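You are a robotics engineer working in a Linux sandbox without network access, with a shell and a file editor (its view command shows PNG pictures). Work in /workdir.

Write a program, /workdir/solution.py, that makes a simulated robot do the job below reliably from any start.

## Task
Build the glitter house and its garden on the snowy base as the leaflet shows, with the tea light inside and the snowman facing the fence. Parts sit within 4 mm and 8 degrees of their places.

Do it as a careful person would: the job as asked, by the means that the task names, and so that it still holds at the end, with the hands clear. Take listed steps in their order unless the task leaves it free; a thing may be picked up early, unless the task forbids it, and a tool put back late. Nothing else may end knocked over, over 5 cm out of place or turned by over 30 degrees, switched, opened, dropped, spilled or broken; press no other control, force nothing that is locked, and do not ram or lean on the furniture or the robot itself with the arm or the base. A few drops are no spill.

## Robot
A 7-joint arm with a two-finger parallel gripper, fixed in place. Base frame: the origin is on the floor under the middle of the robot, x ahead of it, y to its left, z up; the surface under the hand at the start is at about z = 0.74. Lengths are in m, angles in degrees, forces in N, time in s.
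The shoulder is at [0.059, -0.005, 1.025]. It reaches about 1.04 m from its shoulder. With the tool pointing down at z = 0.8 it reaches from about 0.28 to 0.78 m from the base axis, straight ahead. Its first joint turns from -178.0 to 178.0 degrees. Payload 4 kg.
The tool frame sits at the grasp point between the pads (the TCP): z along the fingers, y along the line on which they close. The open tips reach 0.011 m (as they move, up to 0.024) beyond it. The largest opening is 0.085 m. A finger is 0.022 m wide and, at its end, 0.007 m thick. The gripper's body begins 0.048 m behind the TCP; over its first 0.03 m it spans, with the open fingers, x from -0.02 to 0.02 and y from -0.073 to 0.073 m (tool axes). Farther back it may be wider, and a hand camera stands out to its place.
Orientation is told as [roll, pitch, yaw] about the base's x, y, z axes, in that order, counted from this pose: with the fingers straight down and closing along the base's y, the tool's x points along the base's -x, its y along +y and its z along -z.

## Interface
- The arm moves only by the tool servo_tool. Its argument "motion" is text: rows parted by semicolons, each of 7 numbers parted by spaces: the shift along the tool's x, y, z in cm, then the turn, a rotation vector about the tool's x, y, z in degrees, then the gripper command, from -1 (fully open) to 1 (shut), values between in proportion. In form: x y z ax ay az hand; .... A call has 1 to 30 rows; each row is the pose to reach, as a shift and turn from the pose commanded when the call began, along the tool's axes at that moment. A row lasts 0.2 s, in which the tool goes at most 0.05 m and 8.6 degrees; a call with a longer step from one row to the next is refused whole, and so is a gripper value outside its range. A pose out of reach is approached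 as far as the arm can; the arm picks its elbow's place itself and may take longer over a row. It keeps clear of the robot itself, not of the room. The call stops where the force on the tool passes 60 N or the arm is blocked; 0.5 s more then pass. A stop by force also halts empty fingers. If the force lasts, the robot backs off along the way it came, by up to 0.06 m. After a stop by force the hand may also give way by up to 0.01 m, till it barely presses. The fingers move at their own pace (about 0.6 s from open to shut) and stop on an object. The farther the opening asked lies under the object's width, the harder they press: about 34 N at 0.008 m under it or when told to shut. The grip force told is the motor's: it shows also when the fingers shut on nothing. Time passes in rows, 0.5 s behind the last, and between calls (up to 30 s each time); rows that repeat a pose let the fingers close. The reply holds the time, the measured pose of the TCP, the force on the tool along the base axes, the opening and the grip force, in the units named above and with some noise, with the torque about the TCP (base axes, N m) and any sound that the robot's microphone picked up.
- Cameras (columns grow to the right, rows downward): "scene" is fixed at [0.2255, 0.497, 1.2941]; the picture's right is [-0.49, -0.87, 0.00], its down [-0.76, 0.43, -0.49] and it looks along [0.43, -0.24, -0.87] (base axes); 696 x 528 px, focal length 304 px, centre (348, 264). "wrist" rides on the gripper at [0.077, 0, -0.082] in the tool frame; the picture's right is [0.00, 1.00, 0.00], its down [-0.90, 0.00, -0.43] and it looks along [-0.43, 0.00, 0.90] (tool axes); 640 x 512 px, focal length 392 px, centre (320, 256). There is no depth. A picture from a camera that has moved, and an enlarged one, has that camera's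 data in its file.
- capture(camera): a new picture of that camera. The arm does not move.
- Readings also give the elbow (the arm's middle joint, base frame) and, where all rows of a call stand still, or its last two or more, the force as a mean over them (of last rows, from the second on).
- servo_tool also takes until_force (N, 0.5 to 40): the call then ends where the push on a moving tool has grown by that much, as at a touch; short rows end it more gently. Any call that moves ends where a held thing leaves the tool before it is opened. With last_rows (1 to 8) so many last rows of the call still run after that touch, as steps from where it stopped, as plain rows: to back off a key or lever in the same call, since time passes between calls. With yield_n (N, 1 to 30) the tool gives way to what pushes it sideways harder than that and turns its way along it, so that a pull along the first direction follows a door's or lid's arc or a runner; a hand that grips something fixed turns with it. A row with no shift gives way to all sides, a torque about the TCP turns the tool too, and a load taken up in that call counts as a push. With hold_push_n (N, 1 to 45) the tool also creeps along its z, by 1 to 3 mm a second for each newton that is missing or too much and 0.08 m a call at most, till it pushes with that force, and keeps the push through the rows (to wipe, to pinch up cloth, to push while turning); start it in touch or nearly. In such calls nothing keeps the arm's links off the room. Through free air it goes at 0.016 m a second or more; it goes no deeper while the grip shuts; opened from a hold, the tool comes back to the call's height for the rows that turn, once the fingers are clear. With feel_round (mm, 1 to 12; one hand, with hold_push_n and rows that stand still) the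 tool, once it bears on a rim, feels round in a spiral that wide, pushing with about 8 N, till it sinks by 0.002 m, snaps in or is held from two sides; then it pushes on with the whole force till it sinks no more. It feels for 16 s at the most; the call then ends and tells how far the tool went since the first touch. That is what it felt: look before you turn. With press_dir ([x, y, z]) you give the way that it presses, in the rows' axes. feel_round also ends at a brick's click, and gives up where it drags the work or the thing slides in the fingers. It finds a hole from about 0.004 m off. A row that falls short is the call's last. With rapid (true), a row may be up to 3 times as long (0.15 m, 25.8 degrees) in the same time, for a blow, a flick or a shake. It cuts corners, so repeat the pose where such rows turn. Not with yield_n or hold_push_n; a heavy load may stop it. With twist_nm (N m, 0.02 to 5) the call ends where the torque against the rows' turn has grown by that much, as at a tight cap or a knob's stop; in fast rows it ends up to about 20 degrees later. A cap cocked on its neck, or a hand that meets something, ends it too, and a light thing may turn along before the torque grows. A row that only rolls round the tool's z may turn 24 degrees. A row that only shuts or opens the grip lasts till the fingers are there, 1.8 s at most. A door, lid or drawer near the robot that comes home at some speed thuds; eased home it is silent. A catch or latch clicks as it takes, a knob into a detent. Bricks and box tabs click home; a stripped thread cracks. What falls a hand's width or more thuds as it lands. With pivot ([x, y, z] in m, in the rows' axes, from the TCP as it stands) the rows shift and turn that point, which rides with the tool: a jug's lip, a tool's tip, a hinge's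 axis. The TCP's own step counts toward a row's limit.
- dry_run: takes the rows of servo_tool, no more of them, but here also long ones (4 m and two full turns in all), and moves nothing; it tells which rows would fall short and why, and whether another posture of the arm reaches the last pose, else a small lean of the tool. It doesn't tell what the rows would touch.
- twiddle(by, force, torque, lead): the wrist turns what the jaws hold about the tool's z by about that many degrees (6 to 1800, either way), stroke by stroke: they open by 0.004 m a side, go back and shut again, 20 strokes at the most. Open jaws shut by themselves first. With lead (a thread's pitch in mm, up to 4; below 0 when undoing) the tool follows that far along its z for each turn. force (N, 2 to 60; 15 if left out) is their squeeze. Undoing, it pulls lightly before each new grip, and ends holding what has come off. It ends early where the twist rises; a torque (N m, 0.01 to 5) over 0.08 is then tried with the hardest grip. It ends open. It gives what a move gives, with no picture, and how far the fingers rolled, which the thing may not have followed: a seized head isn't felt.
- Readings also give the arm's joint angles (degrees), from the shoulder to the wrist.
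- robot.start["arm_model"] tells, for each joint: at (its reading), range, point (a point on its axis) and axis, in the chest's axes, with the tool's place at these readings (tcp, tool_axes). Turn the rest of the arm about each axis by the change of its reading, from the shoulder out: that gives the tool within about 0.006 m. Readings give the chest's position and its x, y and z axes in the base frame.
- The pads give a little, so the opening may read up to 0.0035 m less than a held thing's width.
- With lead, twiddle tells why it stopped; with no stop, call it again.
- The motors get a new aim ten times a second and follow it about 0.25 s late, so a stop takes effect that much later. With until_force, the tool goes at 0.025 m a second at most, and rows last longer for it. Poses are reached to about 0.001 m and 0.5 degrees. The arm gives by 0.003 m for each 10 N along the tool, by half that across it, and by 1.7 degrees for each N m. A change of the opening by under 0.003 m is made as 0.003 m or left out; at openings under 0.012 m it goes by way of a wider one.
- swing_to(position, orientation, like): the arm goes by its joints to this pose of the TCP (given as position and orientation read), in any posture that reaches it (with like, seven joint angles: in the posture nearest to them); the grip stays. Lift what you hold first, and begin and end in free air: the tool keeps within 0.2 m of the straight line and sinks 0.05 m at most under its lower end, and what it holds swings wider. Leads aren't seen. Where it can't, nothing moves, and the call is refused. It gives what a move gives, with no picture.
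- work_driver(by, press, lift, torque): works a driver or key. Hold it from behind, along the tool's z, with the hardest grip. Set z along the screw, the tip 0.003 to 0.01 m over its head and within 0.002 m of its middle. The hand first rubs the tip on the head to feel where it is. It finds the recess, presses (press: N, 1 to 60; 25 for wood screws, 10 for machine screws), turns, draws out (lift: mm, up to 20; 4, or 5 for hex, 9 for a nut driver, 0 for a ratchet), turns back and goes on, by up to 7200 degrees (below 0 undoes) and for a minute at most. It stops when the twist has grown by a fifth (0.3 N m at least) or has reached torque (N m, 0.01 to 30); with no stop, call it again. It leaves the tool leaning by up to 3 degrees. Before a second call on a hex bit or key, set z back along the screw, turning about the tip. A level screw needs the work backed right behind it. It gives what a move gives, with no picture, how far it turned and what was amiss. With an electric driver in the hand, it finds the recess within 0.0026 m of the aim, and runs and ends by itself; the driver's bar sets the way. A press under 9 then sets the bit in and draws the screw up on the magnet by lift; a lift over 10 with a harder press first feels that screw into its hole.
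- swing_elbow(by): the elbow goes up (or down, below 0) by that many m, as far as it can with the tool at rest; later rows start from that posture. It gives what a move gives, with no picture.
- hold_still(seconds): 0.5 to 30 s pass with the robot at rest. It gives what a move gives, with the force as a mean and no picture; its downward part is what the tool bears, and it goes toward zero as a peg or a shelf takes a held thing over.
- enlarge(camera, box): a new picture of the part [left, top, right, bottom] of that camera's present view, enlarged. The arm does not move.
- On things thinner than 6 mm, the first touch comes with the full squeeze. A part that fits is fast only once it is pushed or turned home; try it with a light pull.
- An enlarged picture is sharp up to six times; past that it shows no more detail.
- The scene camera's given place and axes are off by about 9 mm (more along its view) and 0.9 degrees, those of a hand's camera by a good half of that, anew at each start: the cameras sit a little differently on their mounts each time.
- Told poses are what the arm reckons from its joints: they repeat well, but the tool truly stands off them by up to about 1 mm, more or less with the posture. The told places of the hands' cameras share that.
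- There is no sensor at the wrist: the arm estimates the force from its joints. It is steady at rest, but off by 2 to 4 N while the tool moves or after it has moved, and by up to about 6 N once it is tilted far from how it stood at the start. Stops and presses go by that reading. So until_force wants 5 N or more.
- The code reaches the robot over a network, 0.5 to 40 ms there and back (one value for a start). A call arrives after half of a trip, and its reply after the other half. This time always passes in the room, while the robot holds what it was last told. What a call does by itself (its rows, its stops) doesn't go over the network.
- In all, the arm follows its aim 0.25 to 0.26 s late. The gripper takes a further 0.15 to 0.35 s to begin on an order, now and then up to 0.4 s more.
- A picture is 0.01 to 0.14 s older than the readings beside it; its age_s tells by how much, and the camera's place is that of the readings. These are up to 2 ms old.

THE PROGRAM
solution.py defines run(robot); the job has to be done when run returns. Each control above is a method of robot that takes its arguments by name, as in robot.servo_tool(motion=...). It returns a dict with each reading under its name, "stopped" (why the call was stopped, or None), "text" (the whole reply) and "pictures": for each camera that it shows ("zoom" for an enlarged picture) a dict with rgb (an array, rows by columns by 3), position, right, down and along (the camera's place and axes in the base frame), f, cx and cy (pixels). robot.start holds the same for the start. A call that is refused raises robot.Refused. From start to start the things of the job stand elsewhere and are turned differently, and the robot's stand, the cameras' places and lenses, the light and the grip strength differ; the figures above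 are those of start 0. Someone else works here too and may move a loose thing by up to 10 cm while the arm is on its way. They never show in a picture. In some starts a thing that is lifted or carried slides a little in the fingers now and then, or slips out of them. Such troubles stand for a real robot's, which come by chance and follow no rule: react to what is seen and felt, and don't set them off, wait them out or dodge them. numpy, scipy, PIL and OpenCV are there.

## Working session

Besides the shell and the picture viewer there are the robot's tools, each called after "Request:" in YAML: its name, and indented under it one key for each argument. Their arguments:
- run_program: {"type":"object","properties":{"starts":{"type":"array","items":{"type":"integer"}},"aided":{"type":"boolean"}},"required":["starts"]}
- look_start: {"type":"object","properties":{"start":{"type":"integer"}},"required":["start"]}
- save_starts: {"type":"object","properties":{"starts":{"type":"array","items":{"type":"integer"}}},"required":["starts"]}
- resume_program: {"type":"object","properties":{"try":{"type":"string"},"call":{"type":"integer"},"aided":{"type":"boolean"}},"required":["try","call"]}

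Start 0 reads:
time: 0.0
position: [0.4039, 0.1371, 0.9889]
orientation: [0.0, -0.1, 0.1]
contact_force: [0.0, 0.0, 0.0]
torque: [0.0, 0.0, 0.0]
opening: 0.0851
finger_force: 0.0
joint angles: [-14.9, 17.6, -46.8, 102.9, 14.1, 65.4, 143.6]
elbow: [0.1768, -0.039, 1.427]
chest position: [0.0001, 0.0, 1.0247]
chest axes: [[1.0, 0.0, 0.0], [0.0, 1.0, 0.0], [0.0, 0.0, 1.0]]
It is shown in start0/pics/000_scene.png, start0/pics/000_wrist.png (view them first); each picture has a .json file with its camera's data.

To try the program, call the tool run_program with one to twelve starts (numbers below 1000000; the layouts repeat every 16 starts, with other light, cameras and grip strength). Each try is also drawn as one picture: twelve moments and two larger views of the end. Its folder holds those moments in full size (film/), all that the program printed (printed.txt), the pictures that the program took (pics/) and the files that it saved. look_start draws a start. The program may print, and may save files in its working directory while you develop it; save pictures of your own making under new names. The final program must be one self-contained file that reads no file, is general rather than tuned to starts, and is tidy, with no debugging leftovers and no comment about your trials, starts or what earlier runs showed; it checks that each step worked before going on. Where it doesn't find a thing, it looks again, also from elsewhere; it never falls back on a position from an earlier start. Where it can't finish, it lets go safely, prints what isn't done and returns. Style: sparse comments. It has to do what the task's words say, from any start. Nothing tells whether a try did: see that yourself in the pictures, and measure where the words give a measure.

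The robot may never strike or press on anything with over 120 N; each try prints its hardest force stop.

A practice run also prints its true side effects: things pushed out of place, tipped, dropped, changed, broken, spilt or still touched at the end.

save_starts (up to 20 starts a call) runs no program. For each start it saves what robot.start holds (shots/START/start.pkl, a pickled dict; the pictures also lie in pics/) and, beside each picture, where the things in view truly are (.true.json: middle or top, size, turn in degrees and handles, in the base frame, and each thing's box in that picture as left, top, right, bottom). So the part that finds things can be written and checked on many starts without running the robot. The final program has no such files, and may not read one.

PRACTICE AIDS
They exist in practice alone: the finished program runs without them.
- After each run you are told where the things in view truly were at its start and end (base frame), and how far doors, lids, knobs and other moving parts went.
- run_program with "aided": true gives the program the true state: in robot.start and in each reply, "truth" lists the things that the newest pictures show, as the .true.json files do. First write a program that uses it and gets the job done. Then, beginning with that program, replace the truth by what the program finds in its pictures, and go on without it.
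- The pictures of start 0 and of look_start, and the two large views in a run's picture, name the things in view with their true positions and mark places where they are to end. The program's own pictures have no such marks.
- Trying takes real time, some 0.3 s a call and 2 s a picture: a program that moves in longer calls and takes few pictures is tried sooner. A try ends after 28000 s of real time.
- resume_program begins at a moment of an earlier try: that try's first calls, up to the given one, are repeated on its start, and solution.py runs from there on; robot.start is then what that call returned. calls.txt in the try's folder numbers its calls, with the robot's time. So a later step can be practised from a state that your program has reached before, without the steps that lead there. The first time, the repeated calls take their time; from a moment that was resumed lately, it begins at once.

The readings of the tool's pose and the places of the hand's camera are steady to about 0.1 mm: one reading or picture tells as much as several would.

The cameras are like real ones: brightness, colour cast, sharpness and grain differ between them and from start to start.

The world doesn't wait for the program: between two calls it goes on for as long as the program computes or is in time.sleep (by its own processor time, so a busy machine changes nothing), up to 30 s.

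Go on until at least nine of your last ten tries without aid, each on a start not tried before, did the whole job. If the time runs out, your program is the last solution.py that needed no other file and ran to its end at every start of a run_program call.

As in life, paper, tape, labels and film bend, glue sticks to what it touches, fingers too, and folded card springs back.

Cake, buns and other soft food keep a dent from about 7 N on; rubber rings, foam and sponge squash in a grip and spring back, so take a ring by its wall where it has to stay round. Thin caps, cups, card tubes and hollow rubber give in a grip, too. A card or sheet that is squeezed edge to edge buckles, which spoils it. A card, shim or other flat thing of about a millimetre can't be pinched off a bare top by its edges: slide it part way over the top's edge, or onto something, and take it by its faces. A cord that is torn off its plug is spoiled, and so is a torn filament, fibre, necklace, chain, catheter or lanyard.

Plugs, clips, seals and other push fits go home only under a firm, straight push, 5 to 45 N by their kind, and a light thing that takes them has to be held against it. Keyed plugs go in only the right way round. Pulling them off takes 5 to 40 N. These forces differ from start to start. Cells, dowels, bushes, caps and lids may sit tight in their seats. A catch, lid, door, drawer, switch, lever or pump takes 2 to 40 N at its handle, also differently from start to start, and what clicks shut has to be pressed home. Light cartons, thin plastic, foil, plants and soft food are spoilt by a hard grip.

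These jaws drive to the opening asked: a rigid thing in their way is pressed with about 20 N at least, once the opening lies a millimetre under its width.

```bash
cd /workdir; ls -laR . | head -50; cat start0/pics/*.json; nproc; free -g
```

```text
.:
total 16
drwxr-xr-x  4 agent agent 4096 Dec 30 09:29 .
drwxr-xr-x 22 root  root  4096 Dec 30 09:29 ..
drwxr-xr-x  2 agent agent 4096 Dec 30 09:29 pics
drwxr-xr-x  3 agent agent 4096 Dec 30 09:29 start0

./pics:
total 8
drwxr-xr-x 2 agent agent 4096 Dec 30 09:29 .
drwxr-xr-x 4 agent agent 4096 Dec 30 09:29 ..

./start0:
total 12
drwxr-xr-x 3 agent agent 4096 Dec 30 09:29 .
drwxr-xr-x 4 agent agent 4096 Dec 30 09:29 ..
drwxr-xr-x 2 agent agent 4096 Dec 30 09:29 pics

./start0/pics:
total 952
drwxr-xr-x 2 agent agent   4096 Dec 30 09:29 .
drwxr-xr-x 3 agent agent   4096 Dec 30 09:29 ..
-rw-r--r-- 1 agent agent    198 Jan  1  1970 000_scene.json
-rw-r--r-- 1 agent agent 496999 Jan  1  1970 000_scene.png
-rw-r--r-- 1 agent agent    194 Jan  1  1970 000_wrist.json
-rw-r--r-- 1 agent agent 456318 Jan  1  1970 000_wrist.png
{"position": [0.2255, 0.497, 1.2941], "right": [-0.4881, -0.8728, 0.0], "down": [-0.7616, 0.4259, -0.4884], "along": [0.4263, -0.2384, -0.8726], "f": 303.9, "cx": 348.0, "cy": 264.0, "age_s": 0.022}{"position": [0.3277, 0.1374, 1.0705], "right": [-0.0014, 1.0, -0.0002], "down": [0.902, 0.0014, 0.4316], "along": [0.4316, 0.0003, -0.902], "f": 392.2, "cx": 320.0, "cy": 256.0, "age_s": 0.053}2
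               total        used        free      shared  buff/cache   available
Mem:               3           0           3           0           0           3
Swap:              0           0           0
```

View /workdir/start0/pics/000_scene.png

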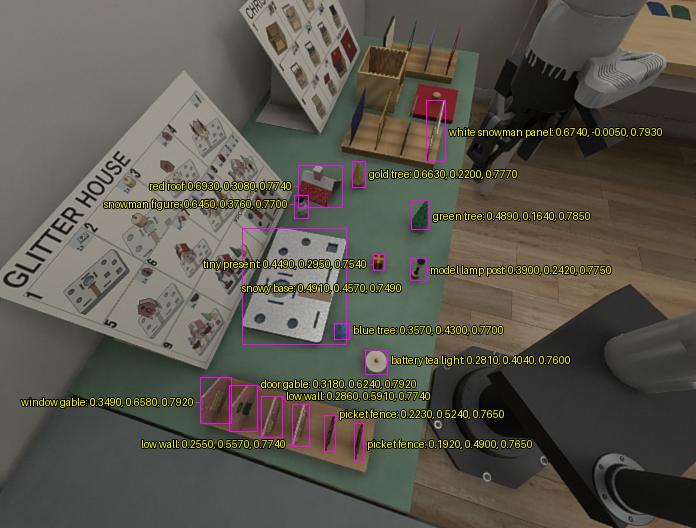

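View /workdir/start0/pics/000_wrist.png

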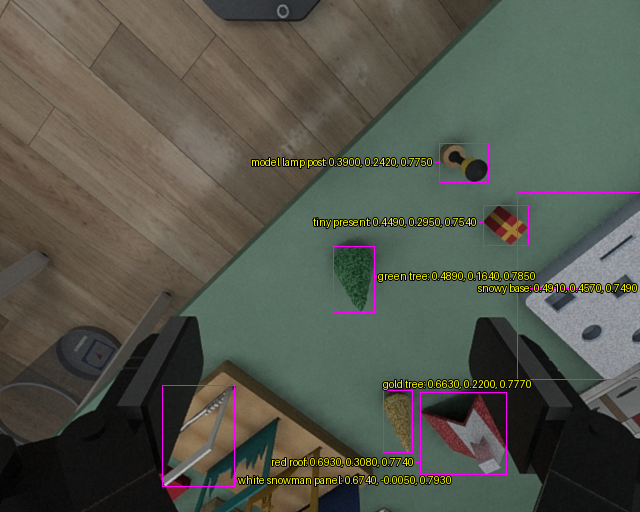

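Request:
save_starts:
  starts: [0,1,2,3,4,5,6,7,8,9,10,11,12,13,14,15]

```text
shots/0: start.pkl, pics/000_scene.true.json, pics/000_wrist.true.json
shots/1: start.pkl, pics/000_scene.true.json, pics/000_wrist.true.json
shots/2: start.pkl, pics/000_scene.true.json, pics/000_wrist.true.json
shots/3: start.pkl, pics/000_scene.true.json, pics/000_wrist.true.json
shots/4: start.pkl, pics/000_scene.true.json, pics/000_wrist.true.json
shots/5: start.pkl, pics/000_scene.true.json, pics/000_wrist.true.json
shots/6: start.pkl, pics/000_scene.true.json, pics/000_wrist.true.json
shots/7: start.pkl, pics/000_scene.true.json, pics/000_wrist.true.json
shots/8: start.pkl, pics/000_scene.true.json, pics/000_wrist.true.json
shots/9: start.pkl, pics/000_scene.true.json, pics/000_wrist.true.json
shots/10: start.pkl, pics/000_scene.true.json, pics/000_wrist.true.json
shots/11: start.pkl, pics/000_scene.true.json, pics/000_wrist.true.json
shots/12: start.pkl, pics/000_scene.true.json, pics/000_wrist.true.json
shots/13: start.pkl, pics/000_scene.true.json, pics/000_wrist.true.json
shots/14: start.pkl, pics/000_scene.true.json, pics/000_wrist.true.json
shots/15: start.pkl, pics/000_scene.true.json, pics/000_wrist.true.json
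```

```bash
cd /workdir; ls -R shots | head -30; cat shots/0/pics/*.true.json; python3 -c "
import pickle
d=pickle.load(open('shots/0/start.pkl','rb'))
for k,v in d.items():
    if k!='pictures': print(k,v)
print({k:{a:(b.shape if a=='rgb' else b) for a,b in v.items()} for k,v in d['pictures'].items()})
"; python3 -V; pip list 2>/dev/null
```

```text
shots:
0
1
10
11
12
13
14
15
2
3
4
5
6
7
8
9

shots/0:
pics
start.pkl

shots/0/pics:
000_scene.json
000_scene.png
000_scene.true.json
000_wrist.json
000_wrist.png
000_wrist.true.json

{"time_s": 0.0, "things": [{"name": "snowy base", "centre": [0.491, 0.457, 0.749], "size": [0.224, 0.152, 0.018], "yaw": -41.0, "tilt": 0, "foot_top_z": [0.74, 0.758], "box": [242, 228, 346, 344]}, {"name": "picket fence", "centre": [0.192, 0.49, 0.765], "size": [0.049, 0.003, 0.036], "yaw": -43.0, "tilt": 0, "foot_top_z": [0.747, 0.783], "box": [354, 423, 363, 460]}, {"name": "picket fence", "centre": [0.223, 0.524, 0.765], "size": [0.049, 0.003, 0.036], "yaw": -43.0, "tilt": 0, "foot_top_z": [0.747, 0.783], "box": [324, 415, 335, 451]}, {"name": "low wall", "centre": [0.255, 0.557, 0.774], "size": [0.055, 0.003, 0.055], "yaw": -43.0, "tilt": 0, "foot_top_z": [0.747, 0.802], "box": [292, 404, 309, 446]}, {"name": "low wall", "centre": [0.286, 0.591, 0.774], "size": [0.055, 0.003, 0.055], "yaw": -43.0, "tilt": 0, "foot_top_z": [0.747, 0.802], "box": [261, 396, 282, 437]}, {"name": "door gable", "centre": [0.318, 0.624, 0.792], "size": [0.064, 0.006, 0.091], "yaw": -43.0, "tilt": 0, "foot_top_z": [0.747, 0.838], "box": [229, 385, 257, 431]}, {"name": "window gable", "centre": [0.349, 0.658, 0.792], "size": [0.064, 0.003, 0.091], "yaw": -43.0, "tilt": 0, "foot_top_z": [0.747, 0.838], "box": [200, 377, 231, 423]}, {"name": "battery tea light", "centre":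 [0.281, 0.404, 0.76], "size": [0.037, 0.037, 0.04], "yaw": -148.0, "tilt": 0, "foot_top_z": [0.74, 0.78], "box": [365, 350, 387, 374]}, {"name": "green tree", "centre": [0.489, 0.164, 0.785], "size": [0.036, 0.036, 0.091], "yaw": -125.0, "tilt": 0, "foot_top_z": [0.74, 0.831], "box": [411, 200, 429, 229]}, {"name": "gold tree", "centre": [0.663, 0.22, 0.777], "size": [0.03, 0.03, 0.074], "yaw": -135.0, "tilt": 0, "foot_top_z": [0.74, 0.814], "box": [352, 161, 365, 187]}, {"name": "blue tree", "centre": [0.357, 0.43, 0.77], "size": [0.027, 0.027, 0.061], "yaw": 43.0, "tilt": 0, "foot_top_z": [0.74, 0.801], "box": [334, 323, 349, 339]}, {"name": "snowman figure", "centre": [0.645, 0.376, 0.77], "size": [0.025, 0.025, 0.061], "yaw": 165.0, "tilt": 0, "foot_top_z": [0.74, 0.801], "box": [294, 195, 308, 218]}, {"name": "model lamp post", "centre": [0.39, 0.242, 0.775], "size": [0.018, 0.018, 0.07], "yaw": -78.0, "tilt": 0, "foot_top_z": [0.74, 0.81], "box": [410, 258, 426, 280]}, {"name": "tiny present", "centre": [0.449, 0.295, 0.754], "size": [0.02, 0.02, 0.028], "yaw": 55.0, "tilt": 0, "foot_top_z": [0.74, 0.768], "box": [373, 254, 384, 270]}, {"name": "red roof", "centre": [0.693, 0.308, 0.774], "size": [0.084, 0.078, 0.068], "yaw": -54.0, "tilt": 0, "foot_top_z": [0.74, 0.808], "box": [298, 165, 342, 207]}, {"name": "white snowman panel", "centre": [0.674, -0.005, 0.793], "size": [0.124, 0.002, 0.092], "yaw": -45.0, "tilt": 3, "foot_top_z": [0.747, 0.839], "box": [426, 100, 445, 161]}]}{"time_s": 0.0, "things": [{"name": "snowy base", "centre": [0.491, 0.457, 0.749], "size": [0.224, 0.152, 0.018], "yaw": -41.0, "tilt": 0, "foot_top_z": [0.74, 0.758], "box": [517, 192, 640, 379]}, {"name": "picket fence", "centre": [0.192, 0.49, 0.765], "size": [0.049, 0.003, 0.036], "yaw":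 -43.0, "tilt": 0, "foot_top_z": [0.747, 0.783]}, {"name": "picket fence", "centre": [0.223, 0.524, 0.765], "size": [0.049, 0.003, 0.036], "yaw": -43.0, "tilt": 0, "foot_top_z": [0.747, 0.783]}, {"name": "low wall", "centre": [0.255, 0.557, 0.774], "size": [0.055, 0.003, 0.055], "yaw": -43.0, "tilt": 0, "foot_top_z": [0.747, 0.802]}, {"name": "low wall", "centre": [0.286, 0.591, 0.774], "size": [0.055, 0.003, 0.055], "yaw": -43.0, "tilt": 0, "foot_top_z": [0.747, 0.802]}, {"name": "door gable", "centre": [0.318, 0.624, 0.792], "size": [0.064, 0.006, 0.091], "yaw": -43.0, "tilt": 0, "foot_top_z": [0.747, 0.838]}, {"name": "window gable", "centre": [0.349, 0.658, 0.792], "size": [0.064, 0.003, 0.091], "yaw": -43.0, "tilt": 0, "foot_top_z": [0.747, 0.838]}, {"name": "battery tea light", "centre": [0.281, 0.404, 0.76], "size": [0.037, 0.037, 0.04], "yaw": -148.0, "tilt": 0, "foot_top_z": [0.74, 0.78]}, {"name": "green tree", "centre": [0.489, 0.164, 0.785], "size": [0.036, 0.036, 0.091], "yaw": -125.0, "tilt": 0, "foot_top_z": [0.74, 0.831], "box": [333, 246, 374, 312]}, {"name": "gold tree", "centre": [0.663, 0.22, 0.777], "size": [0.03, 0.03, 0.074], "yaw": -135.0, "tilt": 0, "foot_top_z": [0.74, 0.814], "box": [383, 390, 412, 452]}, {"name": "blue tree", "centre": [0.357, 0.43, 0.77], "size": [0.027, 0.027, 0.061], "yaw": 43.0, "tilt": 0, "foot_top_z": [0.74, 0.801]}, {"name": "snowman figure", "centre": [0.645, 0.376, 0.77], "size": [0.025, 0.025, 0.061], "yaw": 165.0, "tilt": 0, "foot_top_z": [0.74, 0.801]}, {"name": "model lamp post", "centre": [0.39, 0.242, 0.775], "size": [0.018, 0.018, 0.07], "yaw": -78.0, "tilt": 0, "foot_top_z": [0.74, 0.81], "box": [439, 143, 488, 182]}, {"name": "tiny present", "centre": [0.449, 0.295, 0.754], "size": [0.02, 0.02, 0.028], "yaw":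 55.0, "tilt": 0, "foot_top_z": [0.74, 0.768], "box": [483, 205, 528, 245]}, {"name": "red roof", "centre": [0.693, 0.308, 0.774], "size": [0.084, 0.078, 0.068], "yaw": -54.0, "tilt": 0, "foot_top_z": [0.74, 0.808], "box": [420, 392, 506, 474]}, {"name": "white snowman panel", "centre": [0.674, -0.005, 0.793], "size": [0.124, 0.002, 0.092], "yaw": -45.0, "tilt": 3, "foot_top_z": [0.747, 0.839], "box": [162, 385, 234, 486]}]}stopped None
text time: 0.0
position: [0.4039, 0.1371, 0.9889]
orientation: [0.0, -0.1, 0.1]
contact_force: [0.0, 0.0, 0.0]
torque: [0.0, 0.0, 0.0]
opening: 0.0851
finger_force: 0.0
joint angles: [-14.9, 17.6, -46.8, 102.9, 14.1, 65.4, 143.6]
elbow: [0.1768, -0.039, 1.427]
chest position: [0.0001, 0.0, 1.0247]
chest axes: [[1.0, 0.0, 0.0], [0.0, 1.0, 0.0], [0.0, 0.0, 1.0]]
time 0.0
position [0.4039, 0.1371, 0.9889]
orientation [0.0, -0.1, 0.1]
contact_force [0.0, 0.0, 0.0]
torque [0.0, 0.0, 0.0]
opening 0.0851
finger_force 0.0
joint angles [-14.9, 17.6, -46.8, 102.9, 14.1, 65.4, 143.6]
elbow [0.1768, -0.039, 1.427]
chest position [0.0001, 0.0, 1.0247]
chest axes [[1.0, 0.0, 0.0], [0.0, 1.0, 0.0], [0.0, 0.0, 1.0]]
arm_model {'at': [-14.87, 17.6, -46.84, 102.89, 14.08, 65.43, 143.58], 'range': [[-175.0, 175.0], [-126.0, 126.0], [-175.0, 175.0], [2.0, 145.0], [-175.0, 175.0], [-117.0, 117.0], [-175.0, 175.0]], 'point': [[0.06, 0.0, -0.1284], [0.0586, -0.0052, 0.0], [0.1185, -0.0277, 0.2005], [0.1768, -0.0386, 0.4025], [0.3261, 0.0796, 0.3175], [0.4035, 0.137, 0.2736], [0.4037, 0.1372, 0.1062]], 'axis': [[0.0, 0.0, 1.0], [0.2566, 0.9665, 0.0], [-0.2922, 0.0776, -0.9532], [-0.4965, 0.8396, 0.2205], [-0.7316, -0.5414, 0.4143], [-0.5952, 0.8036, -0.0008], [-0.0018, -0.0003, 1.0]], 'slides': [False, False, False, False, False, False, False], 'tcp': [0.4039, 0.1373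, -0.0359], 'tool_axes': [[-1.0, -0.0018, -0.0018], [-0.0018, 1.0, 0.0003], [0.0018, 0.0003, -1.0]]}
{'scene': {'position': array([0.2255, 0.497 , 1.2941]), 'right': array([-0.4881, -0.8728,  0.    ]), 'down': array([-0.7616,  0.4259, -0.4884]), 'along': array([ 0.4263, -0.2384, -0.8726]), 'f': 303.9, 'cx': 348.0, 'cy': 264.0, 'age_s': 0.022, 'rgb': (528, 696, 3)}, 'wrist': {'position': array([0.3277, 0.1374, 1.0705]), 'right': array([-1.4e-03,  1.0e+00, -2.0e-04]), 'down': array([0.902 , 0.0014, 0.4316]), 'along': array([ 4.316e-01,  3.000e-04, -9.020e-01]), 'f': 392.2, 'cx': 320.0, 'cy': 256.0, 'age_s': 0.053, 'rgb': (512, 640, 3)}}
Python 3.13.15
```

```bash
cd /workdir; python3 -c "
from PIL import Image
for g in range(4):
    W=Image.new('RGB',(696*2,528*2))
    for i in range(4):
        W.paste(Image.open(f'shots/{g*4+i}/pics/000_scene.png'),((i%2)*696,(i//2)*528))
    W.save(f'pics/m{g}.png')
"; python3 -c "
import cv2,scipy,numpy;print(cv2.__version__,scipy.__version__,numpy.__version__)"; python3 -c "import matplotlib"; which gcc
```

```text
4.12.0 1.16.1 2.3.5Traceback (most recent call last):
  File "<string>", line 1, in <module>
    import matplotlib
ModuleNotFoundError: No module named 'matplotlib'
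which: no gcc in (/usr/local/sbin:/usr/local/bin:/usr/sbin:/usr/bin:/sbin:/bin)
```

View /workdir/pics/m0.png

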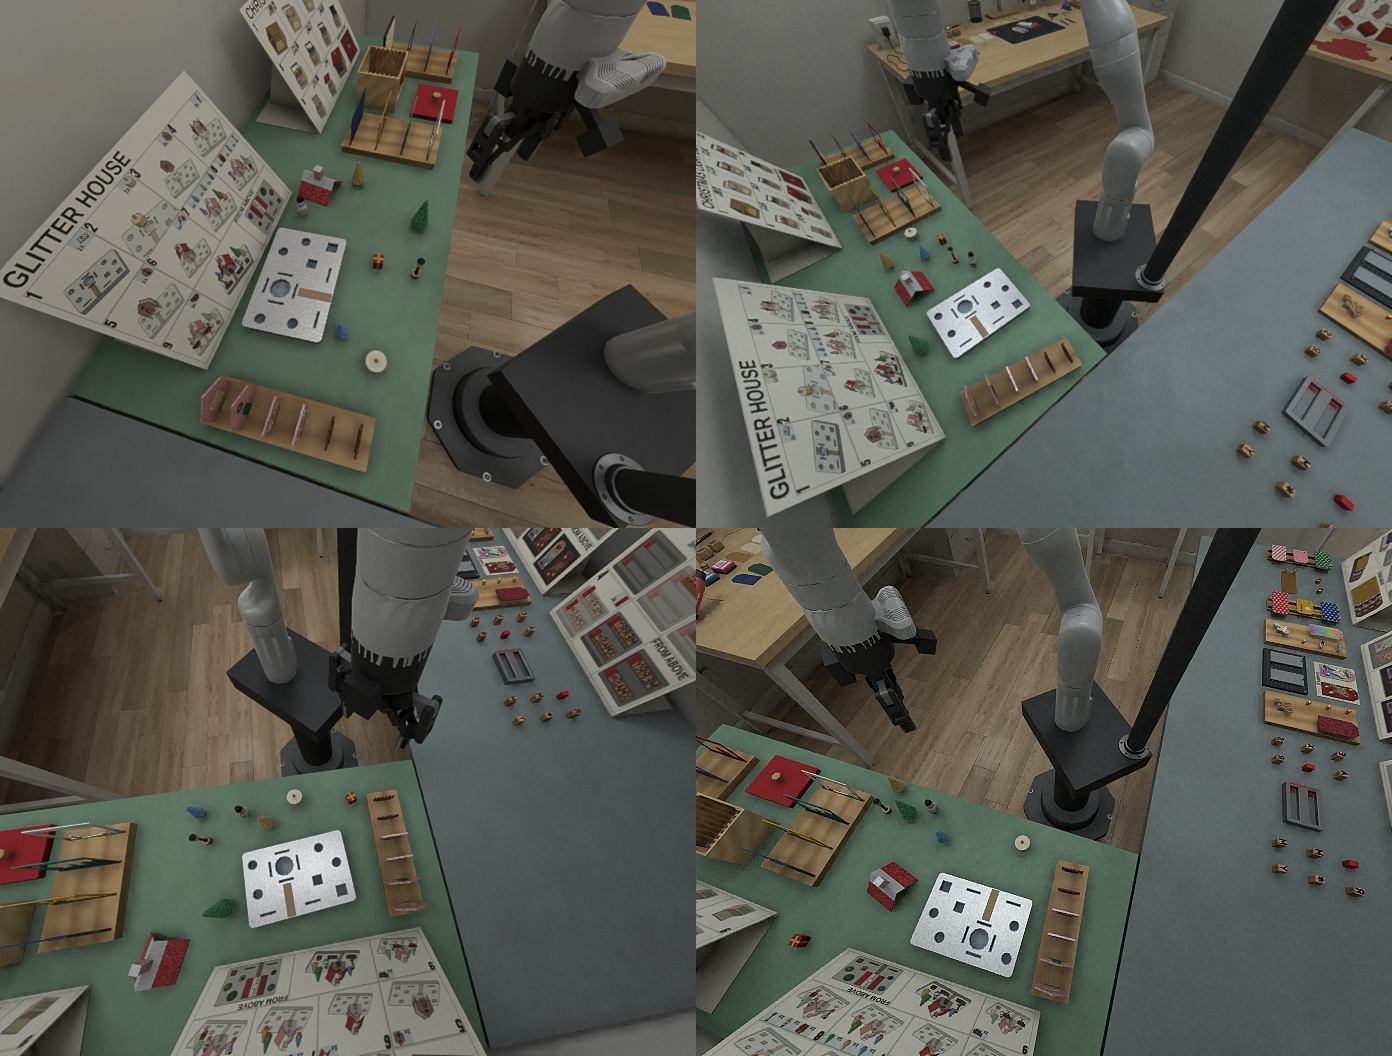

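View /workdir/pics/m1.png

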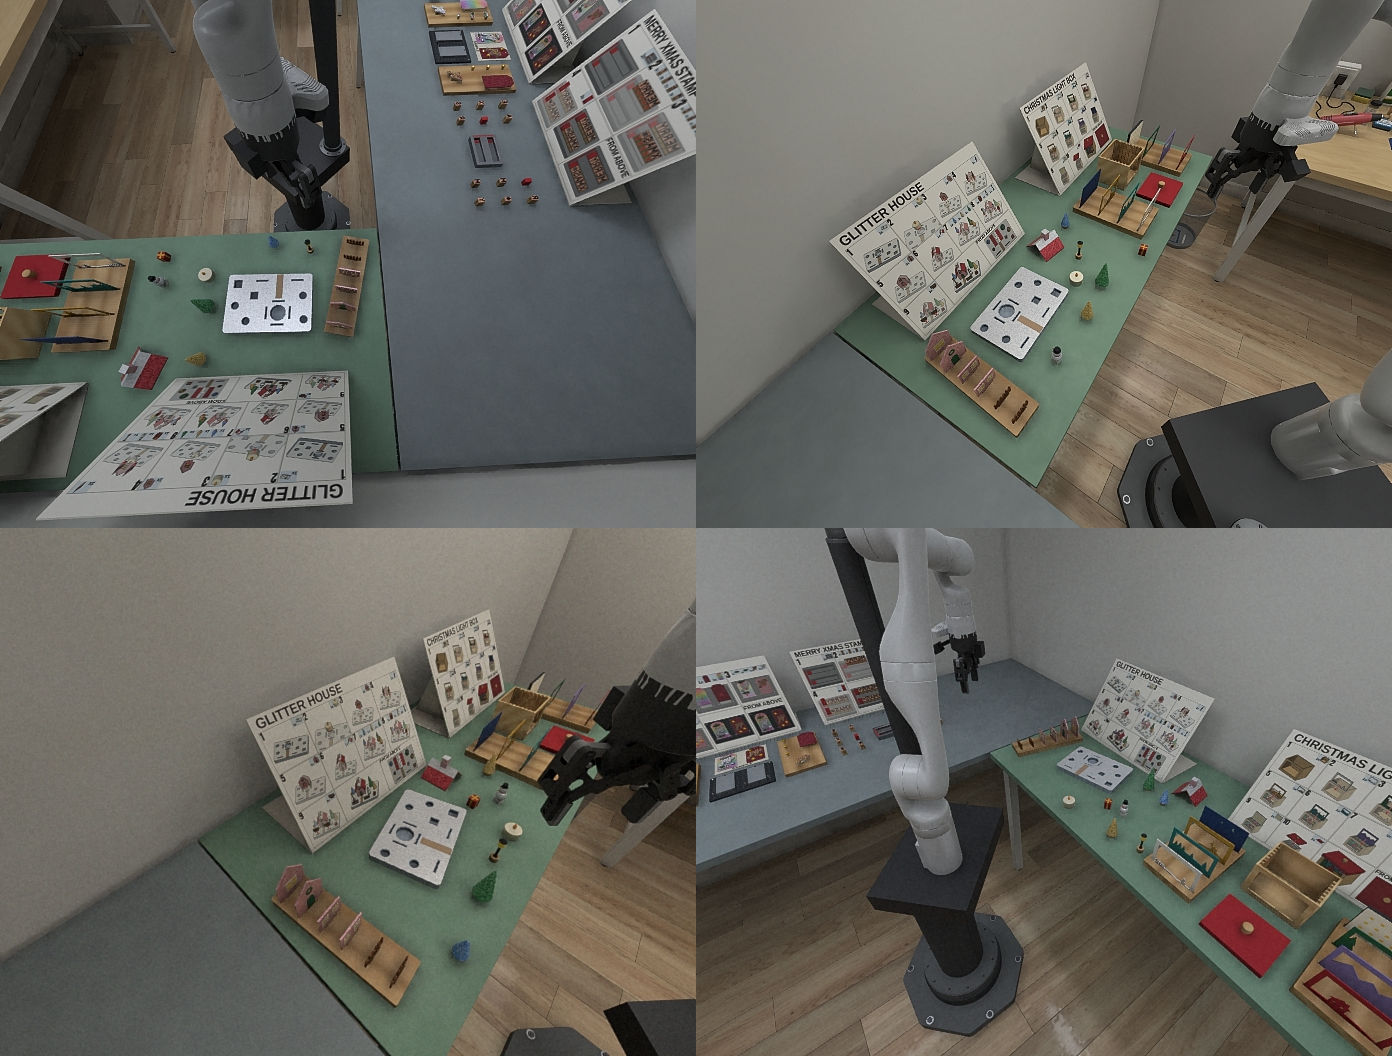

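View /workdir/pics/m2.png

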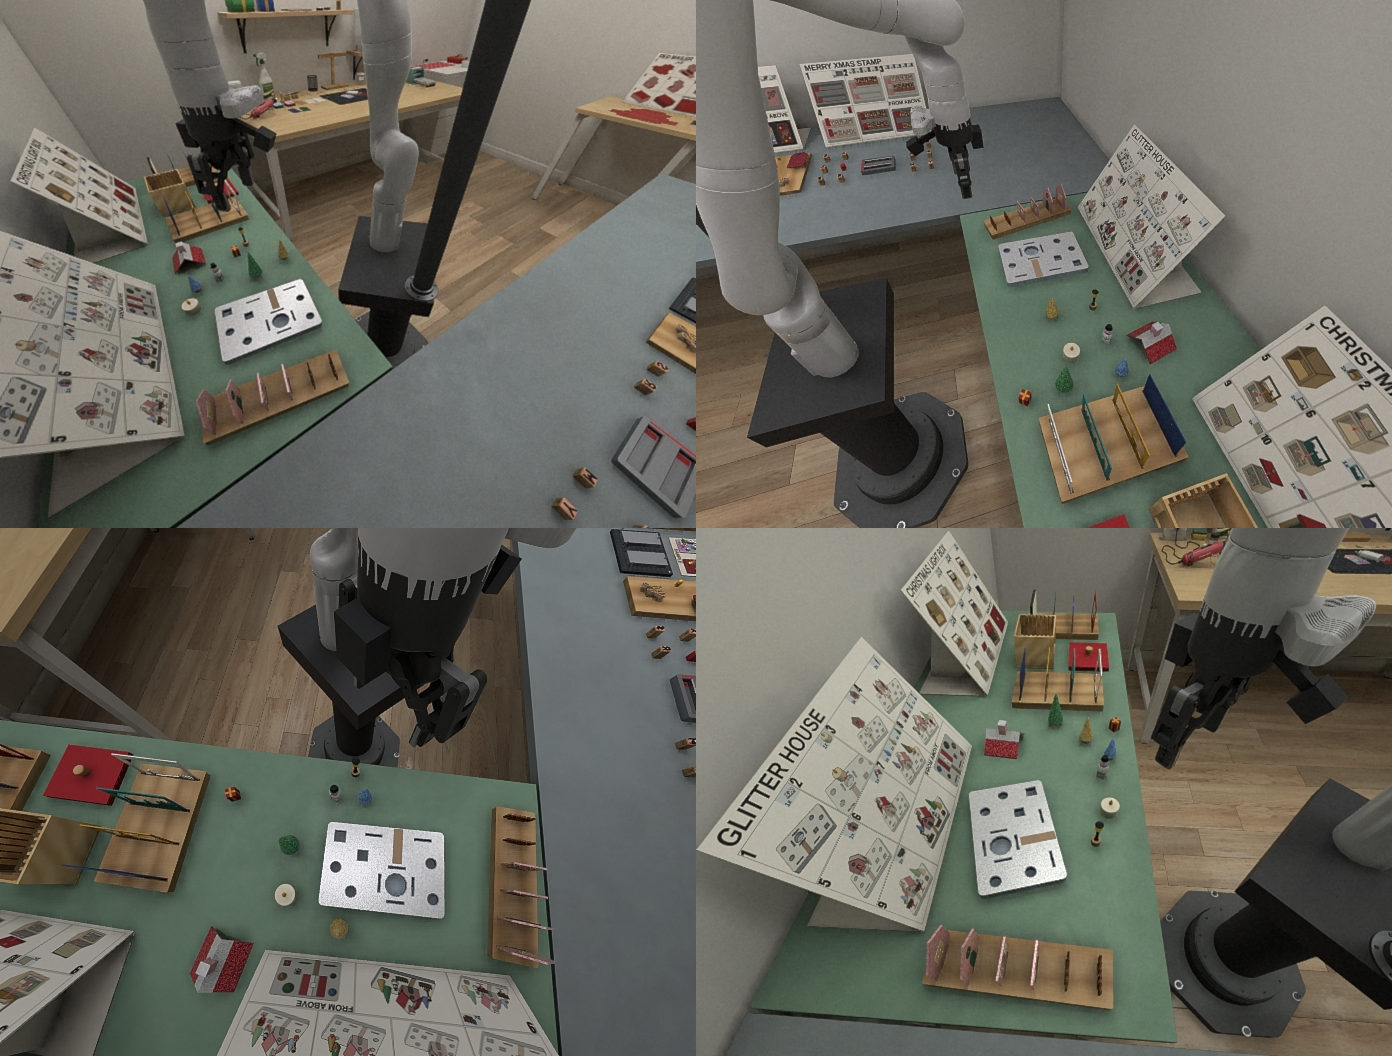

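View /workdir/pics/m3.png

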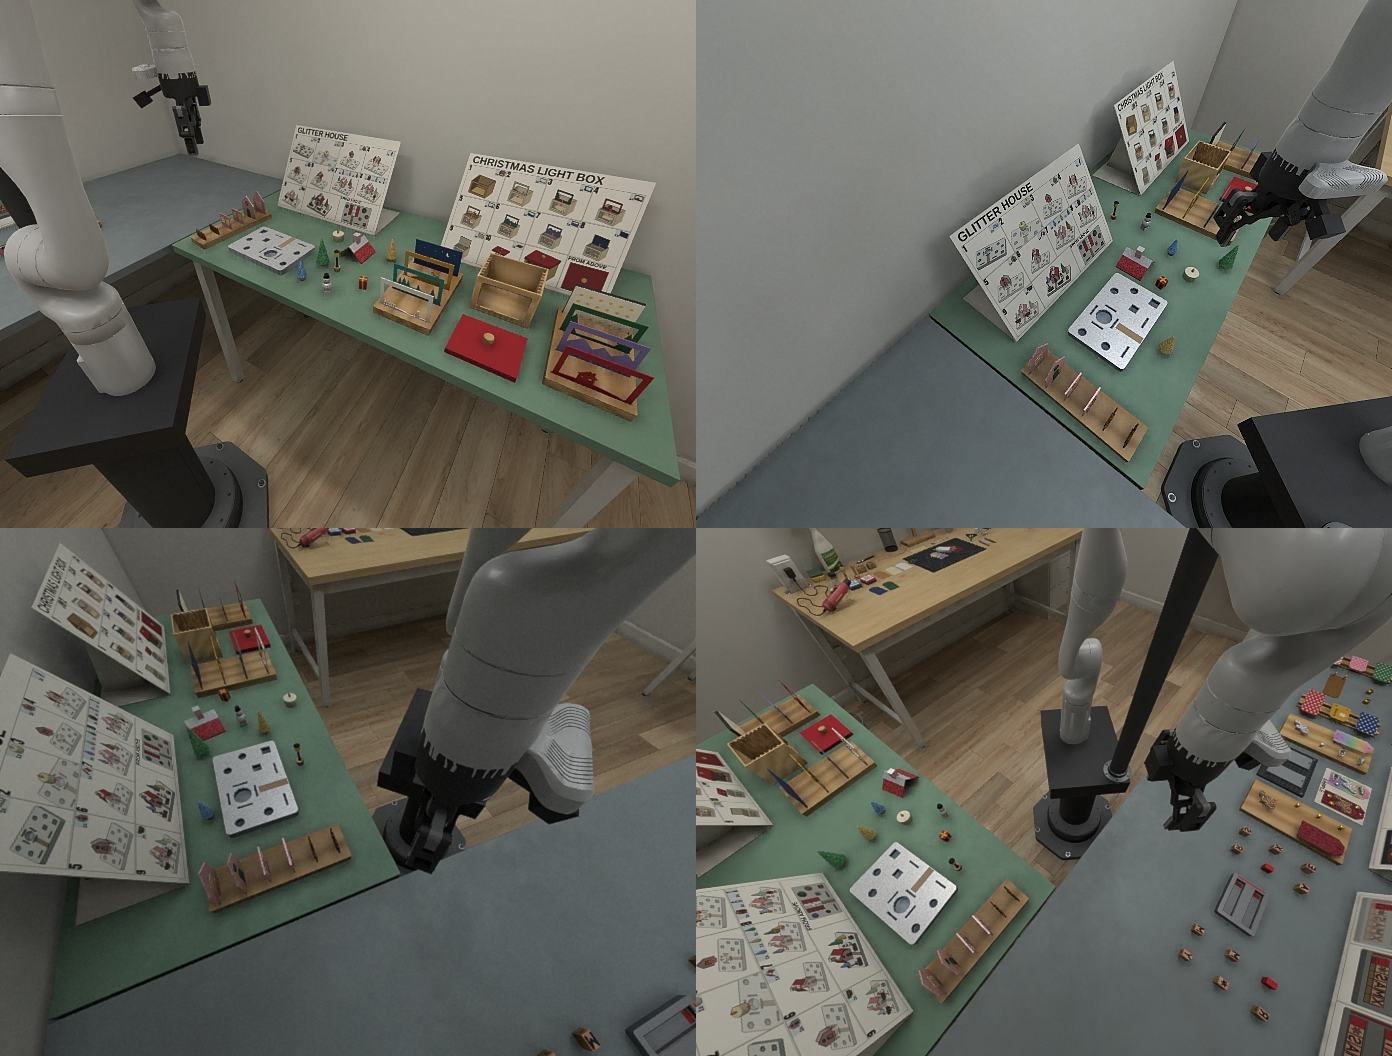

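```bash
cd /workdir; python3 -c "
import json,pickle,numpy as np
for s in range(16):
    d=pickle.load(open(f'shots/{s}/start.pkl','rb'))
    t=json.load(open(f'shots/{s}/pics/000_scene.true.json'))['things']
    print(s,d['position'],d['orientation'],d['joint angles'],d['chest position'],'cam',d['pictures']['scene']['position'],d['pictures']['scene']['f'],d['pictures']['wrist']['f'],d['pictures']['wrist']['rgb'].shape)
    print('   ',' | '.join(f\"{x['name'].split()[0][:3]+x['name'].split()[-1][:4]} {x['centre'][0]:.2f} {x['centre'][1]:.2f} {x['yaw']:.0f}\" for x in t), t[0]['foot_top_z'])
"
```

```text
0 [0.4039, 0.1371, 0.9889] [0.0, -0.1, 0.1] [-14.9, 17.6, -46.8, 102.9, 14.1, 65.4, 143.6] [0.0001, 0.0, 1.0247] cam [0.2255 0.497  1.2941] 303.9 392.2 (512, 640, 3)
    snobase 0.49 0.46 -41 | picfenc 0.19 0.49 -43 | picfenc 0.22 0.52 -43 | lowwall 0.26 0.56 -43 | lowwall 0.29 0.59 -43 | doogabl 0.32 0.62 -43 | wingabl 0.35 0.66 -43 | batligh 0.28 0.40 -148 | gretree 0.49 0.16 -125 | goltree 0.66 0.22 -135 | blutree 0.36 0.43 43 | snofigu 0.65 0.38 165 | modpost 0.39 0.24 -78 | tinpres 0.45 0.29 55 | redroof 0.69 0.31 -54 | whipane 0.67 -0.01 -45 [0.74, 0.758]
1 [0.4485, 0.1017, 1.09] [0.0, 0.0, 0.0] [-31.1, 25.8, -70.9, 83.0, 24.3, 88.2, 141.3] [0.0001, -0.0001, 1.0249] cam [0.2206 0.6428 1.4548] 291.6 392.2 (512, 640, 3)
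    snobase 0.41 0.32 -136 | picfenc 0.17 0.42 -57 | picfenc 0.21 0.44 -57 | lowwall 0.25 0.47 -57 | lowwall 0.29 0.49 -57 | doogabl 0.33 0.52 -57 | wingabl 0.37 0.54 -57 | batligh 0.67 0.09 32 | gretree 0.52 0.43 0 | goltree 0.69 0.20 126 | blutree 0.60 0.16 142 | snofigu 0.45 0.17 3 | modpost 0.51 0.17 71 | tinpres 0.57 0.10 -59 | redroof 0.60 0.27 45 | whipane 0.67 -0.07 -45 [0.74, 0.758]
2 [0.2112, 0.4087, 1.0002] [0.1, -0.1, 0.0] [65.3, 19.9, -5.9, 91.0, 2.2, 69.1, 108.4] [0.0001, 0.0, 1.0247] cam [0.3968 0.4976 1.2932] 233.2 392.2 (512, 640, 3)
    snobase 0.47 0.42 140 | picfenc 0.22 0.47 -45 | picfenc 0.25 0.50 -45 | lowwall 0.28 0.54 -45 | lowwall 0.32 0.57 -45 | doogabl 0.35 0.60 -45 | wingabl 0.38 0.64 -45 | batligh 0.34 0.30 -68 | gretree 0.61 0.33 -9 | goltree 0.43 0.28 113 | blutree 0.50 0.14 -19 | snofigu 0.44 0.23 130 | modpost 0.54 0.20 115 | tinpres 0.26 0.41 -23 | redroof 0.75 0.30 -63 | walstan 0.30 0.55 -45 [0.74, 0.758]
3 [0.4563, 0.0595, 1.0526] [0.0, 0.0, 0.0] [-35.2, 24.2, -64.1, 88.9, 21.9, 80.6, 149.5] [0.0, 0.0001, 1.0249] cam [0.3975 0.495  1.4534] 295.0 392.2 (512, 640, 3)
    snobase 0.52 0.40 -43 | picfenc 0.28 0.40 -39 | picfenc 0.31 0.44 -39 | lowwall 0.34 0.47 -39 | lowwall 0.36 0.51 -39 | doogabl 0.39 0.54 -39 | wingabl 0.42 0.58 -39 | batligh 0.35 0.29 -79 | gretree 0.57 0.09 111 | goltree 0.58 0.01 110 | blutree 0.52 0.19 165 | snofigu 0.52 0.10 144 | modpost 0.62 0.05 -88 | tinpres 0.86 0.27 -133 | redroof 0.66 0.24 -150 | whipane 0.71 -0.04 -45 [0.74, 0.758]
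4 [0.2548, 0.3827, 1.0533] [0.0, 0.0, 0.0] [62.6, 16.8, -0.3, 85.1, 0.1, 78.1, 117.1] [0.0001, 0.0001, 1.0248] cam [0.397  0.6473 1.4527] 264.8 392.2 (512, 640, 3)
    snobase 0.44 0.41 -47 | picfenc 0.16 0.46 -58 | picfenc 0.20 0.49 -58 | lowwall 0.24 0.51 -58 | lowwall 0.28 0.54 -58 | doogabl 0.32 0.56 -58 | wingabl 0.36 0.58 -58 | batligh 0.50 0.23 -117 | gretree 0.55 0.29 155 | goltree 0.65 0.38 43 | blutree 0.31 0.29 110 | snofigu 0.59 0.15 65 | modpost 0.26 0.38 73 | tinpres 0.55 0.09 -47 | redroof 0.75 0.29 114 | walstan 0.26 0.52 -58 [0.74, 0.758]
5 [0.4659, 0.0302, 1.0581] [0.0, 0.0, 0.0] [132.1, -43.7, 82.1, 90.0, 43.4, 95.4, 132.2] [0.0, 0.0, 1.0247] cam [0.0578 0.4983 1.4549] 321.7 392.2 (512, 640, 3)
    snobase 0.48 0.47 -44 | picfenc 0.24 0.51 -49 | picfenc 0.27 0.54 -49 | lowwall 0.31 0.57 -49 | lowwall 0.34 0.60 -49 | doogabl 0.38 0.63 -49 | wingabl 0.41 0.66 -49 | batligh 0.54 0.30 130 | gretree 0.52 0.24 63 | goltree 0.43 0.31 31 | blutree 0.75 0.28 170 | snofigu 0.34 0.41 123 | modpost 0.62 0.27 98 | tinpres 0.60 0.09 55 | redroof 0.68 0.36 34 | whipane 0.71 0.03 -45 [0.74, 0.758]
6 [0.2812, 0.3641, 1.0434] [0.1, 0.0, 0.0] [57.9, 16.6, -0.8, 87.2, 0.2, 76.1, 121.3] [0.0001, -0.0, 1.0247] cam [0.0593 0.6496 1.296 ] 304.9 392.2 (512, 640, 3)
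    snobase 0.49 0.46 -31 | picfenc 0.21 0.56 -40 | picfenc 0.24 0.59 -40 | lowwall 0.27 0.63 -40 | lowwall 0.30 0.66 -40 | doogabl 0.33 0.70 -40 | wingabl 0.35 0.73 -40 | batligh 0.48 0.26 -158 | gretree 0.34 0.38 -80 | goltree 0.69 0.24 -91 | blutree 0.24 0.45 47 | snofigu 0.59 0.25 115 | modpost 0.42 0.32 32 | tinpres 0.57 0.32 -148 | redroof 0.68 0.36 -47 | walstan 0.28 0.65 -40 [0.74, 0.758]
7 [0.0351, 0.4282, 1.044] [0.1, 0.0, 0.0] [92.4, 17.0, -1.0, 86.6, 0.3, 76.3, 86.6] [-0.0, -0.0, 1.0248] cam [ 0.3985 -0.4906  1.4568] 331.7 392.2 (512, 640, 3)
    snobase 0.43 0.45 -30 | picfenc 0.15 0.53 -58 | picfenc 0.19 0.56 -58 | lowwall 0.23 0.58 -58 | lowwall 0.27 0.61 -58 | doogabl 0.31 0.63 -58 | wingabl 0.35 0.66 -58 | batligh 0.36 0.26 -88 | gretree 0.61 0.38 36 | goltree 0.50 0.15 -83 | blutree 0.65 0.31 34 | snofigu 0.53 0.24 -48 | modpost 0.57 0.11 8 | tinpres 0.48 0.27 -14 | redroof 0.74 0.37 141 | walstan 0.25 0.59 -58 [0.74, 0.758]
8 [0.338, 0.263, 1.0415] [0.0, 0.0, 0.0] [37.4, 11.3, -7.2, 94.8, 1.5, 74.0, 135.2] [-0.0001, 0.0001, 1.0248] cam [0.0518 0.6411 1.2962] 265.9 392.2 (512, 640, 3)
    snobase 0.31 0.34 36 | picfenc 0.12 0.44 -57 | picfenc 0.16 0.46 -57 | lowwall 0.20 0.49 -57 | lowwall 0.24 0.51 -57 | doogabl 0.28 0.54 -57 | wingabl 0.32 0.56 -57 | batligh 0.51 0.35 154 | gretree 0.40 0.21 -97 | goltree 0.35 0.13 -123 | blutree 0.53 0.29 -6 | snofigu 0.49 0.24 105 | modpost 0.49 0.09 -78 | tinpres 0.49 0.14 130 | redroof 0.62 0.19 -139 | walstan 0.22 0.50 -57 [0.74, 0.758]
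9 [0.4139, 0.2011, 1.0066] [0.0, 0.0, -0.1] [4.4, 19.1, -33.9, 94.5, 11.2, 69.8, 139.3] [-0.0002, -0.0, 1.0248] cam [ 0.4025 -0.4917  1.456 ] 352.3 392.2 (512, 640, 3)
    snobase 0.58 0.16 -2 | picfenc 0.48 0.33 -80 | picfenc 0.52 0.33 -80 | lowwall 0.57 0.34 -80 | lowwall 0.61 0.35 -80 | doogabl 0.66 0.36 -80 | wingabl 0.70 0.37 -80 | batligh 0.56 -0.14 -1 | gretree 0.53 -0.21 -41 | goltree 0.56 -0.03 115 | blutree 0.65 -0.21 -36 | snofigu 0.65 -0.13 -36 | modpost 0.66 -0.03 170 | tinpres 0.44 -0.21 52 | redroof 0.75 -0.16 -77 | walstan 0.59 0.35 -80 [0.74, 0.758]
10 [0.2569, 0.3817, 1.0416] [0.1, 0.0, 0.0] [61.0, 17.2, -2.1, 86.8, 0.6, 76.0, 116.9] [0.0001, -0.0, 1.0248] cam [0.3976 0.4969 1.2927] 272.6 392.2 (512, 640, 3)
    snobase 0.33 0.51 -43 | picfenc 0.07 0.60 -48 | picfenc 0.10 0.63 -48 | lowwall 0.14 0.66 -48 | lowwall 0.17 0.69 -48 | doogabl 0.21 0.72 -48 | wingabl 0.24 0.75 -48 | batligh 0.51 0.44 -121 | gretree 0.45 0.37 -168 | goltree 0.46 0.55 -136 | blutree 0.28 0.38 150 | snofigu 0.32 0.34 108 | modpost 0.26 0.33 -47 | tinpres 0.49 0.21 -110 | redroof 0.65 0.46 124 | walstan 0.16 0.67 -48 [0.74, 0.758]
11 [0.3248, 0.3252, 1.0273] [0.0, 0.0, 0.0] [49.0, 16.5, -2.1, 90.5, 0.6, 73.1, 128.7] [0.0002, 0.0001, 1.0249] cam [0.2258 0.6449 1.2951] 330.3 392.2 (512, 640, 3)
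    snobase 0.51 0.47 -29 | picfenc 0.23 0.53 -48 | picfenc 0.27 0.56 -48 | lowwall 0.30 0.59 -48 | lowwall 0.34 0.62 -48 | doogabl 0.37 0.66 -48 | wingabl 0.40 0.69 -48 | batligh 0.42 0.29 154 | gretree 0.69 0.19 -164 | goltree 0.60 0.18 -114 | blutree 0.52 0.18 -46 | snofigu 0.50 0.23 -165 | modpost 0.39 0.37 -7 | tinpres 0.58 0.10 81 | redroof 0.72 0.34 -51 | walstan 0.32 0.61 -48 [0.74, 0.758]
12 [0.2183, 0.3611, 1.0784] [0.1, 0.0, 0.1] [65.7, 11.5, -0.5, 87.6, 0.0, 80.9, 113.9] [0.0001, 0.0, 1.0248] cam [ 0.4022 -0.4898  1.298 ] 337.3 392.2 (512, 640, 3)
    snobase 0.35 0.40 133 | picfenc 0.14 0.49 -52 | picfenc 0.17 0.52 -52 | lowwall 0.21 0.55 -52 | lowwall 0.25 0.58 -52 | doogabl 0.28 0.61 -52 | wingabl 0.32 0.63 -52 | batligh 0.56 0.41 -54 | gretree 0.49 0.29 60 | goltree 0.69 0.27 152 | blutree 0.42 0.23 -42 | snofigu 0.48 0.16 -4 | modpost 0.52 0.25 68 | tinpres 0.58 0.17 157 | redroof 0.60 0.32 -48 | walstan 0.23 0.56 -52 [0.74, 0.758]
13 [0.3684, 0.2749, 1.071] [0.0, 0.0, 0.0] [34.8, 14.6, -9.0, 85.1, 2.3, 80.5, 136.2] [-0.0001, -0.0, 1.0248] cam [0.0579 0.6491 1.4548] 321.8 392.2 (512, 640, 3)
    snobase 0.42 0.42 -47 | picfenc 0.16 0.48 -47 | picfenc 0.19 0.51 -47 | lowwall 0.23 0.54 -47 | lowwall 0.26 0.57 -47 | doogabl 0.29 0.60 -47 | wingabl 0.33 0.63 -47 | batligh 0.52 0.20 -73 | gretree 0.54 0.09 2 | goltree 0.33 0.34 -97 | blutree 0.61 0.21 85 | snofigu 0.71 0.26 -67 | modpost 0.77 0.34 147 | tinpres 0.50 0.28 26 | redroof 0.58 0.33 -47 | walstan 0.24 0.55 -47 [0.74, 0.758]
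14 [0.0367, 0.4579, 0.9923] [0.0, 0.0, 0.0] [91.6, 23.1, -1.7, 87.5, 0.7, 69.5, 86.6] [0.0, 0.0002, 1.0247] cam [0.0527 0.6436 1.2942] 288.6 392.2 (512, 640, 3)
    snobase 0.41 0.37 -45 | picfenc 0.18 0.43 -45 | picfenc 0.21 0.47 -45 | lowwall 0.24 0.50 -45 | lowwall 0.28 0.53 -45 | doogabl 0.31 0.56 -45 | wingabl 0.34 0.60 -45 | batligh 0.48 0.08 6 | gretree 0.59 0.34 -98 | goltree 0.49 0.21 27 | blutree 0.46 0.48 127 | snofigu 0.56 0.21 50 | modpost 0.35 0.27 161 | tinpres 0.67 0.14 95 | redroof 0.64 0.26 -32 | walstan 0.26 0.52 -45 [0.74, 0.758]
15 [0.0074, 0.4521, 1.0712] [0.0, 0.0, 0.0] [95.2, 20.0, -1.9, 77.3, 0.6, 82.8, 83.0] [-0.0, -0.0, 1.0247] cam [0.2193 0.6436 1.4538] 274.0 392.2 (512, 640, 3)
    snobase 0.56 0.48 -38 | picfenc 0.29 0.52 -46 | picfenc 0.32 0.55 -46 | lowwall 0.36 0.58 -46 | lowwall 0.39 0.61 -46 | doogabl 0.42 0.65 -46 | wingabl 0.46 0.68 -46 | batligh 0.59 0.28 132 | gretree 0.74 0.39 -78 | goltree 0.68 0.32 82 | blutree 0.67 0.24 -151 | snofigu 0.48 0.27 15 | modpost 0.43 0.43 118 | tinpres 0.47 0.35 153 | redroof 0.63 0.15 61 [0.74, 0.758]
```

```bash
mkdir -p /workdir/dev; cd /workdir; cat > dev/head.py <<'EOF'
import numpy as np, cv2, pickle, time
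from scipy.spatial.transform import Rotation as Rot
R0=np.diag([-1.,1.,-1.])
def ori2R(o): return Rot.from_euler('xyz',o,degrees=True).as_matrix()@R0
def R2ori(R): return Rot.from_matrix(R@R0.T).as_euler('xyz',degrees=True)
def Rz(a): return Rot.from_euler('z',a,degrees=True).as_matrix()
def down(yaw,pitch=0): return Rz(yaw)@Rot.from_euler('y',pitch,degrees=True).as_matrix()@R0
class Arm:
    def __init__(s,robot):
        s.r=robot; s.last=robot.start; s.p=np.array(s.last['position']); s.R=ori2R(s.last['orientation']); s.g=-1.
    def sync(s):
        s.p=np.array(s.last['position']); s.R=ori2R(s.last['orientation'])
    def rows(s,poses,**kw):
        out=[]
        for p,R,g in poses:
            d=s.R.T@(p-s.p)*100; w=Rot.from_matrix(s.R.T@R).as_rotvec(degrees=True)
            out.append(' '.join('%.4f'%v for v in (*d,*w,g)))
        s.last=s.r.servo_tool(motion='; '.join(out),**kw)
        s.p,s.R,s.g=poses[-1]
        if s.last['stopped']:
            print('STOP',s.last['stopped']); s.sync()
        return s.last
    def go(s,p,R=None,g=None,step=0.04,astep=8,**kw):
        p=np.array(p,float); R=s.R if R is None else R; g=s.g if g is None else g
        w=Rot.from_matrix(s.R.T@R).as_rotvec()
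        n=int(max(1,np.ceil(np.linalg.norm(p-s.p)/step),np.ceil(np.degrees(np.linalg.norm(w))/astep)))
        P=[(s.p+(p-s.p)*i/n,s.R@Rot.from_rotvec(w*i/n).as_matrix(),g) for i in range(1,n+1)]
        for i in range(0,n,20):
            r=s.rows(P[i:i+20],**kw)
            if r['stopped']: break
        return r
def thing(truth,name):
    return [t for t in truth if t['name']==name]
EOF
cat > dev/e1.py <<'EOF'
def run(robot):
    print(robot.start.keys()); print(robot.start.get('truth'))
    a=Arm(robot)
    r=a.go([0.43,0.42,1.05],down(45,0))
    print(r.keys()); print(r['text']); print(r['pictures'].keys())
    r=a.go([0.47,0.46,1.0],down(45,-25))
    print(r['text'])
    t=time.time()
    r=robot.capture(camera='wrist'); print(r['text'])
    for b in ([0,0,320,256],[320,0,640,256],[0,200,320,456],[320,200,640,456],[160,200,480,456]):
        r=robot.enlarge(camera='wrist',box=b); print(r['text']); z=r['pictures']['zoom']; print({k:(v.shape if k=='rgb' else v) for k,v in z.items()})
EOF
cat dev/head.py dev/e1.py > solution.py
```

```text
(no output)
```

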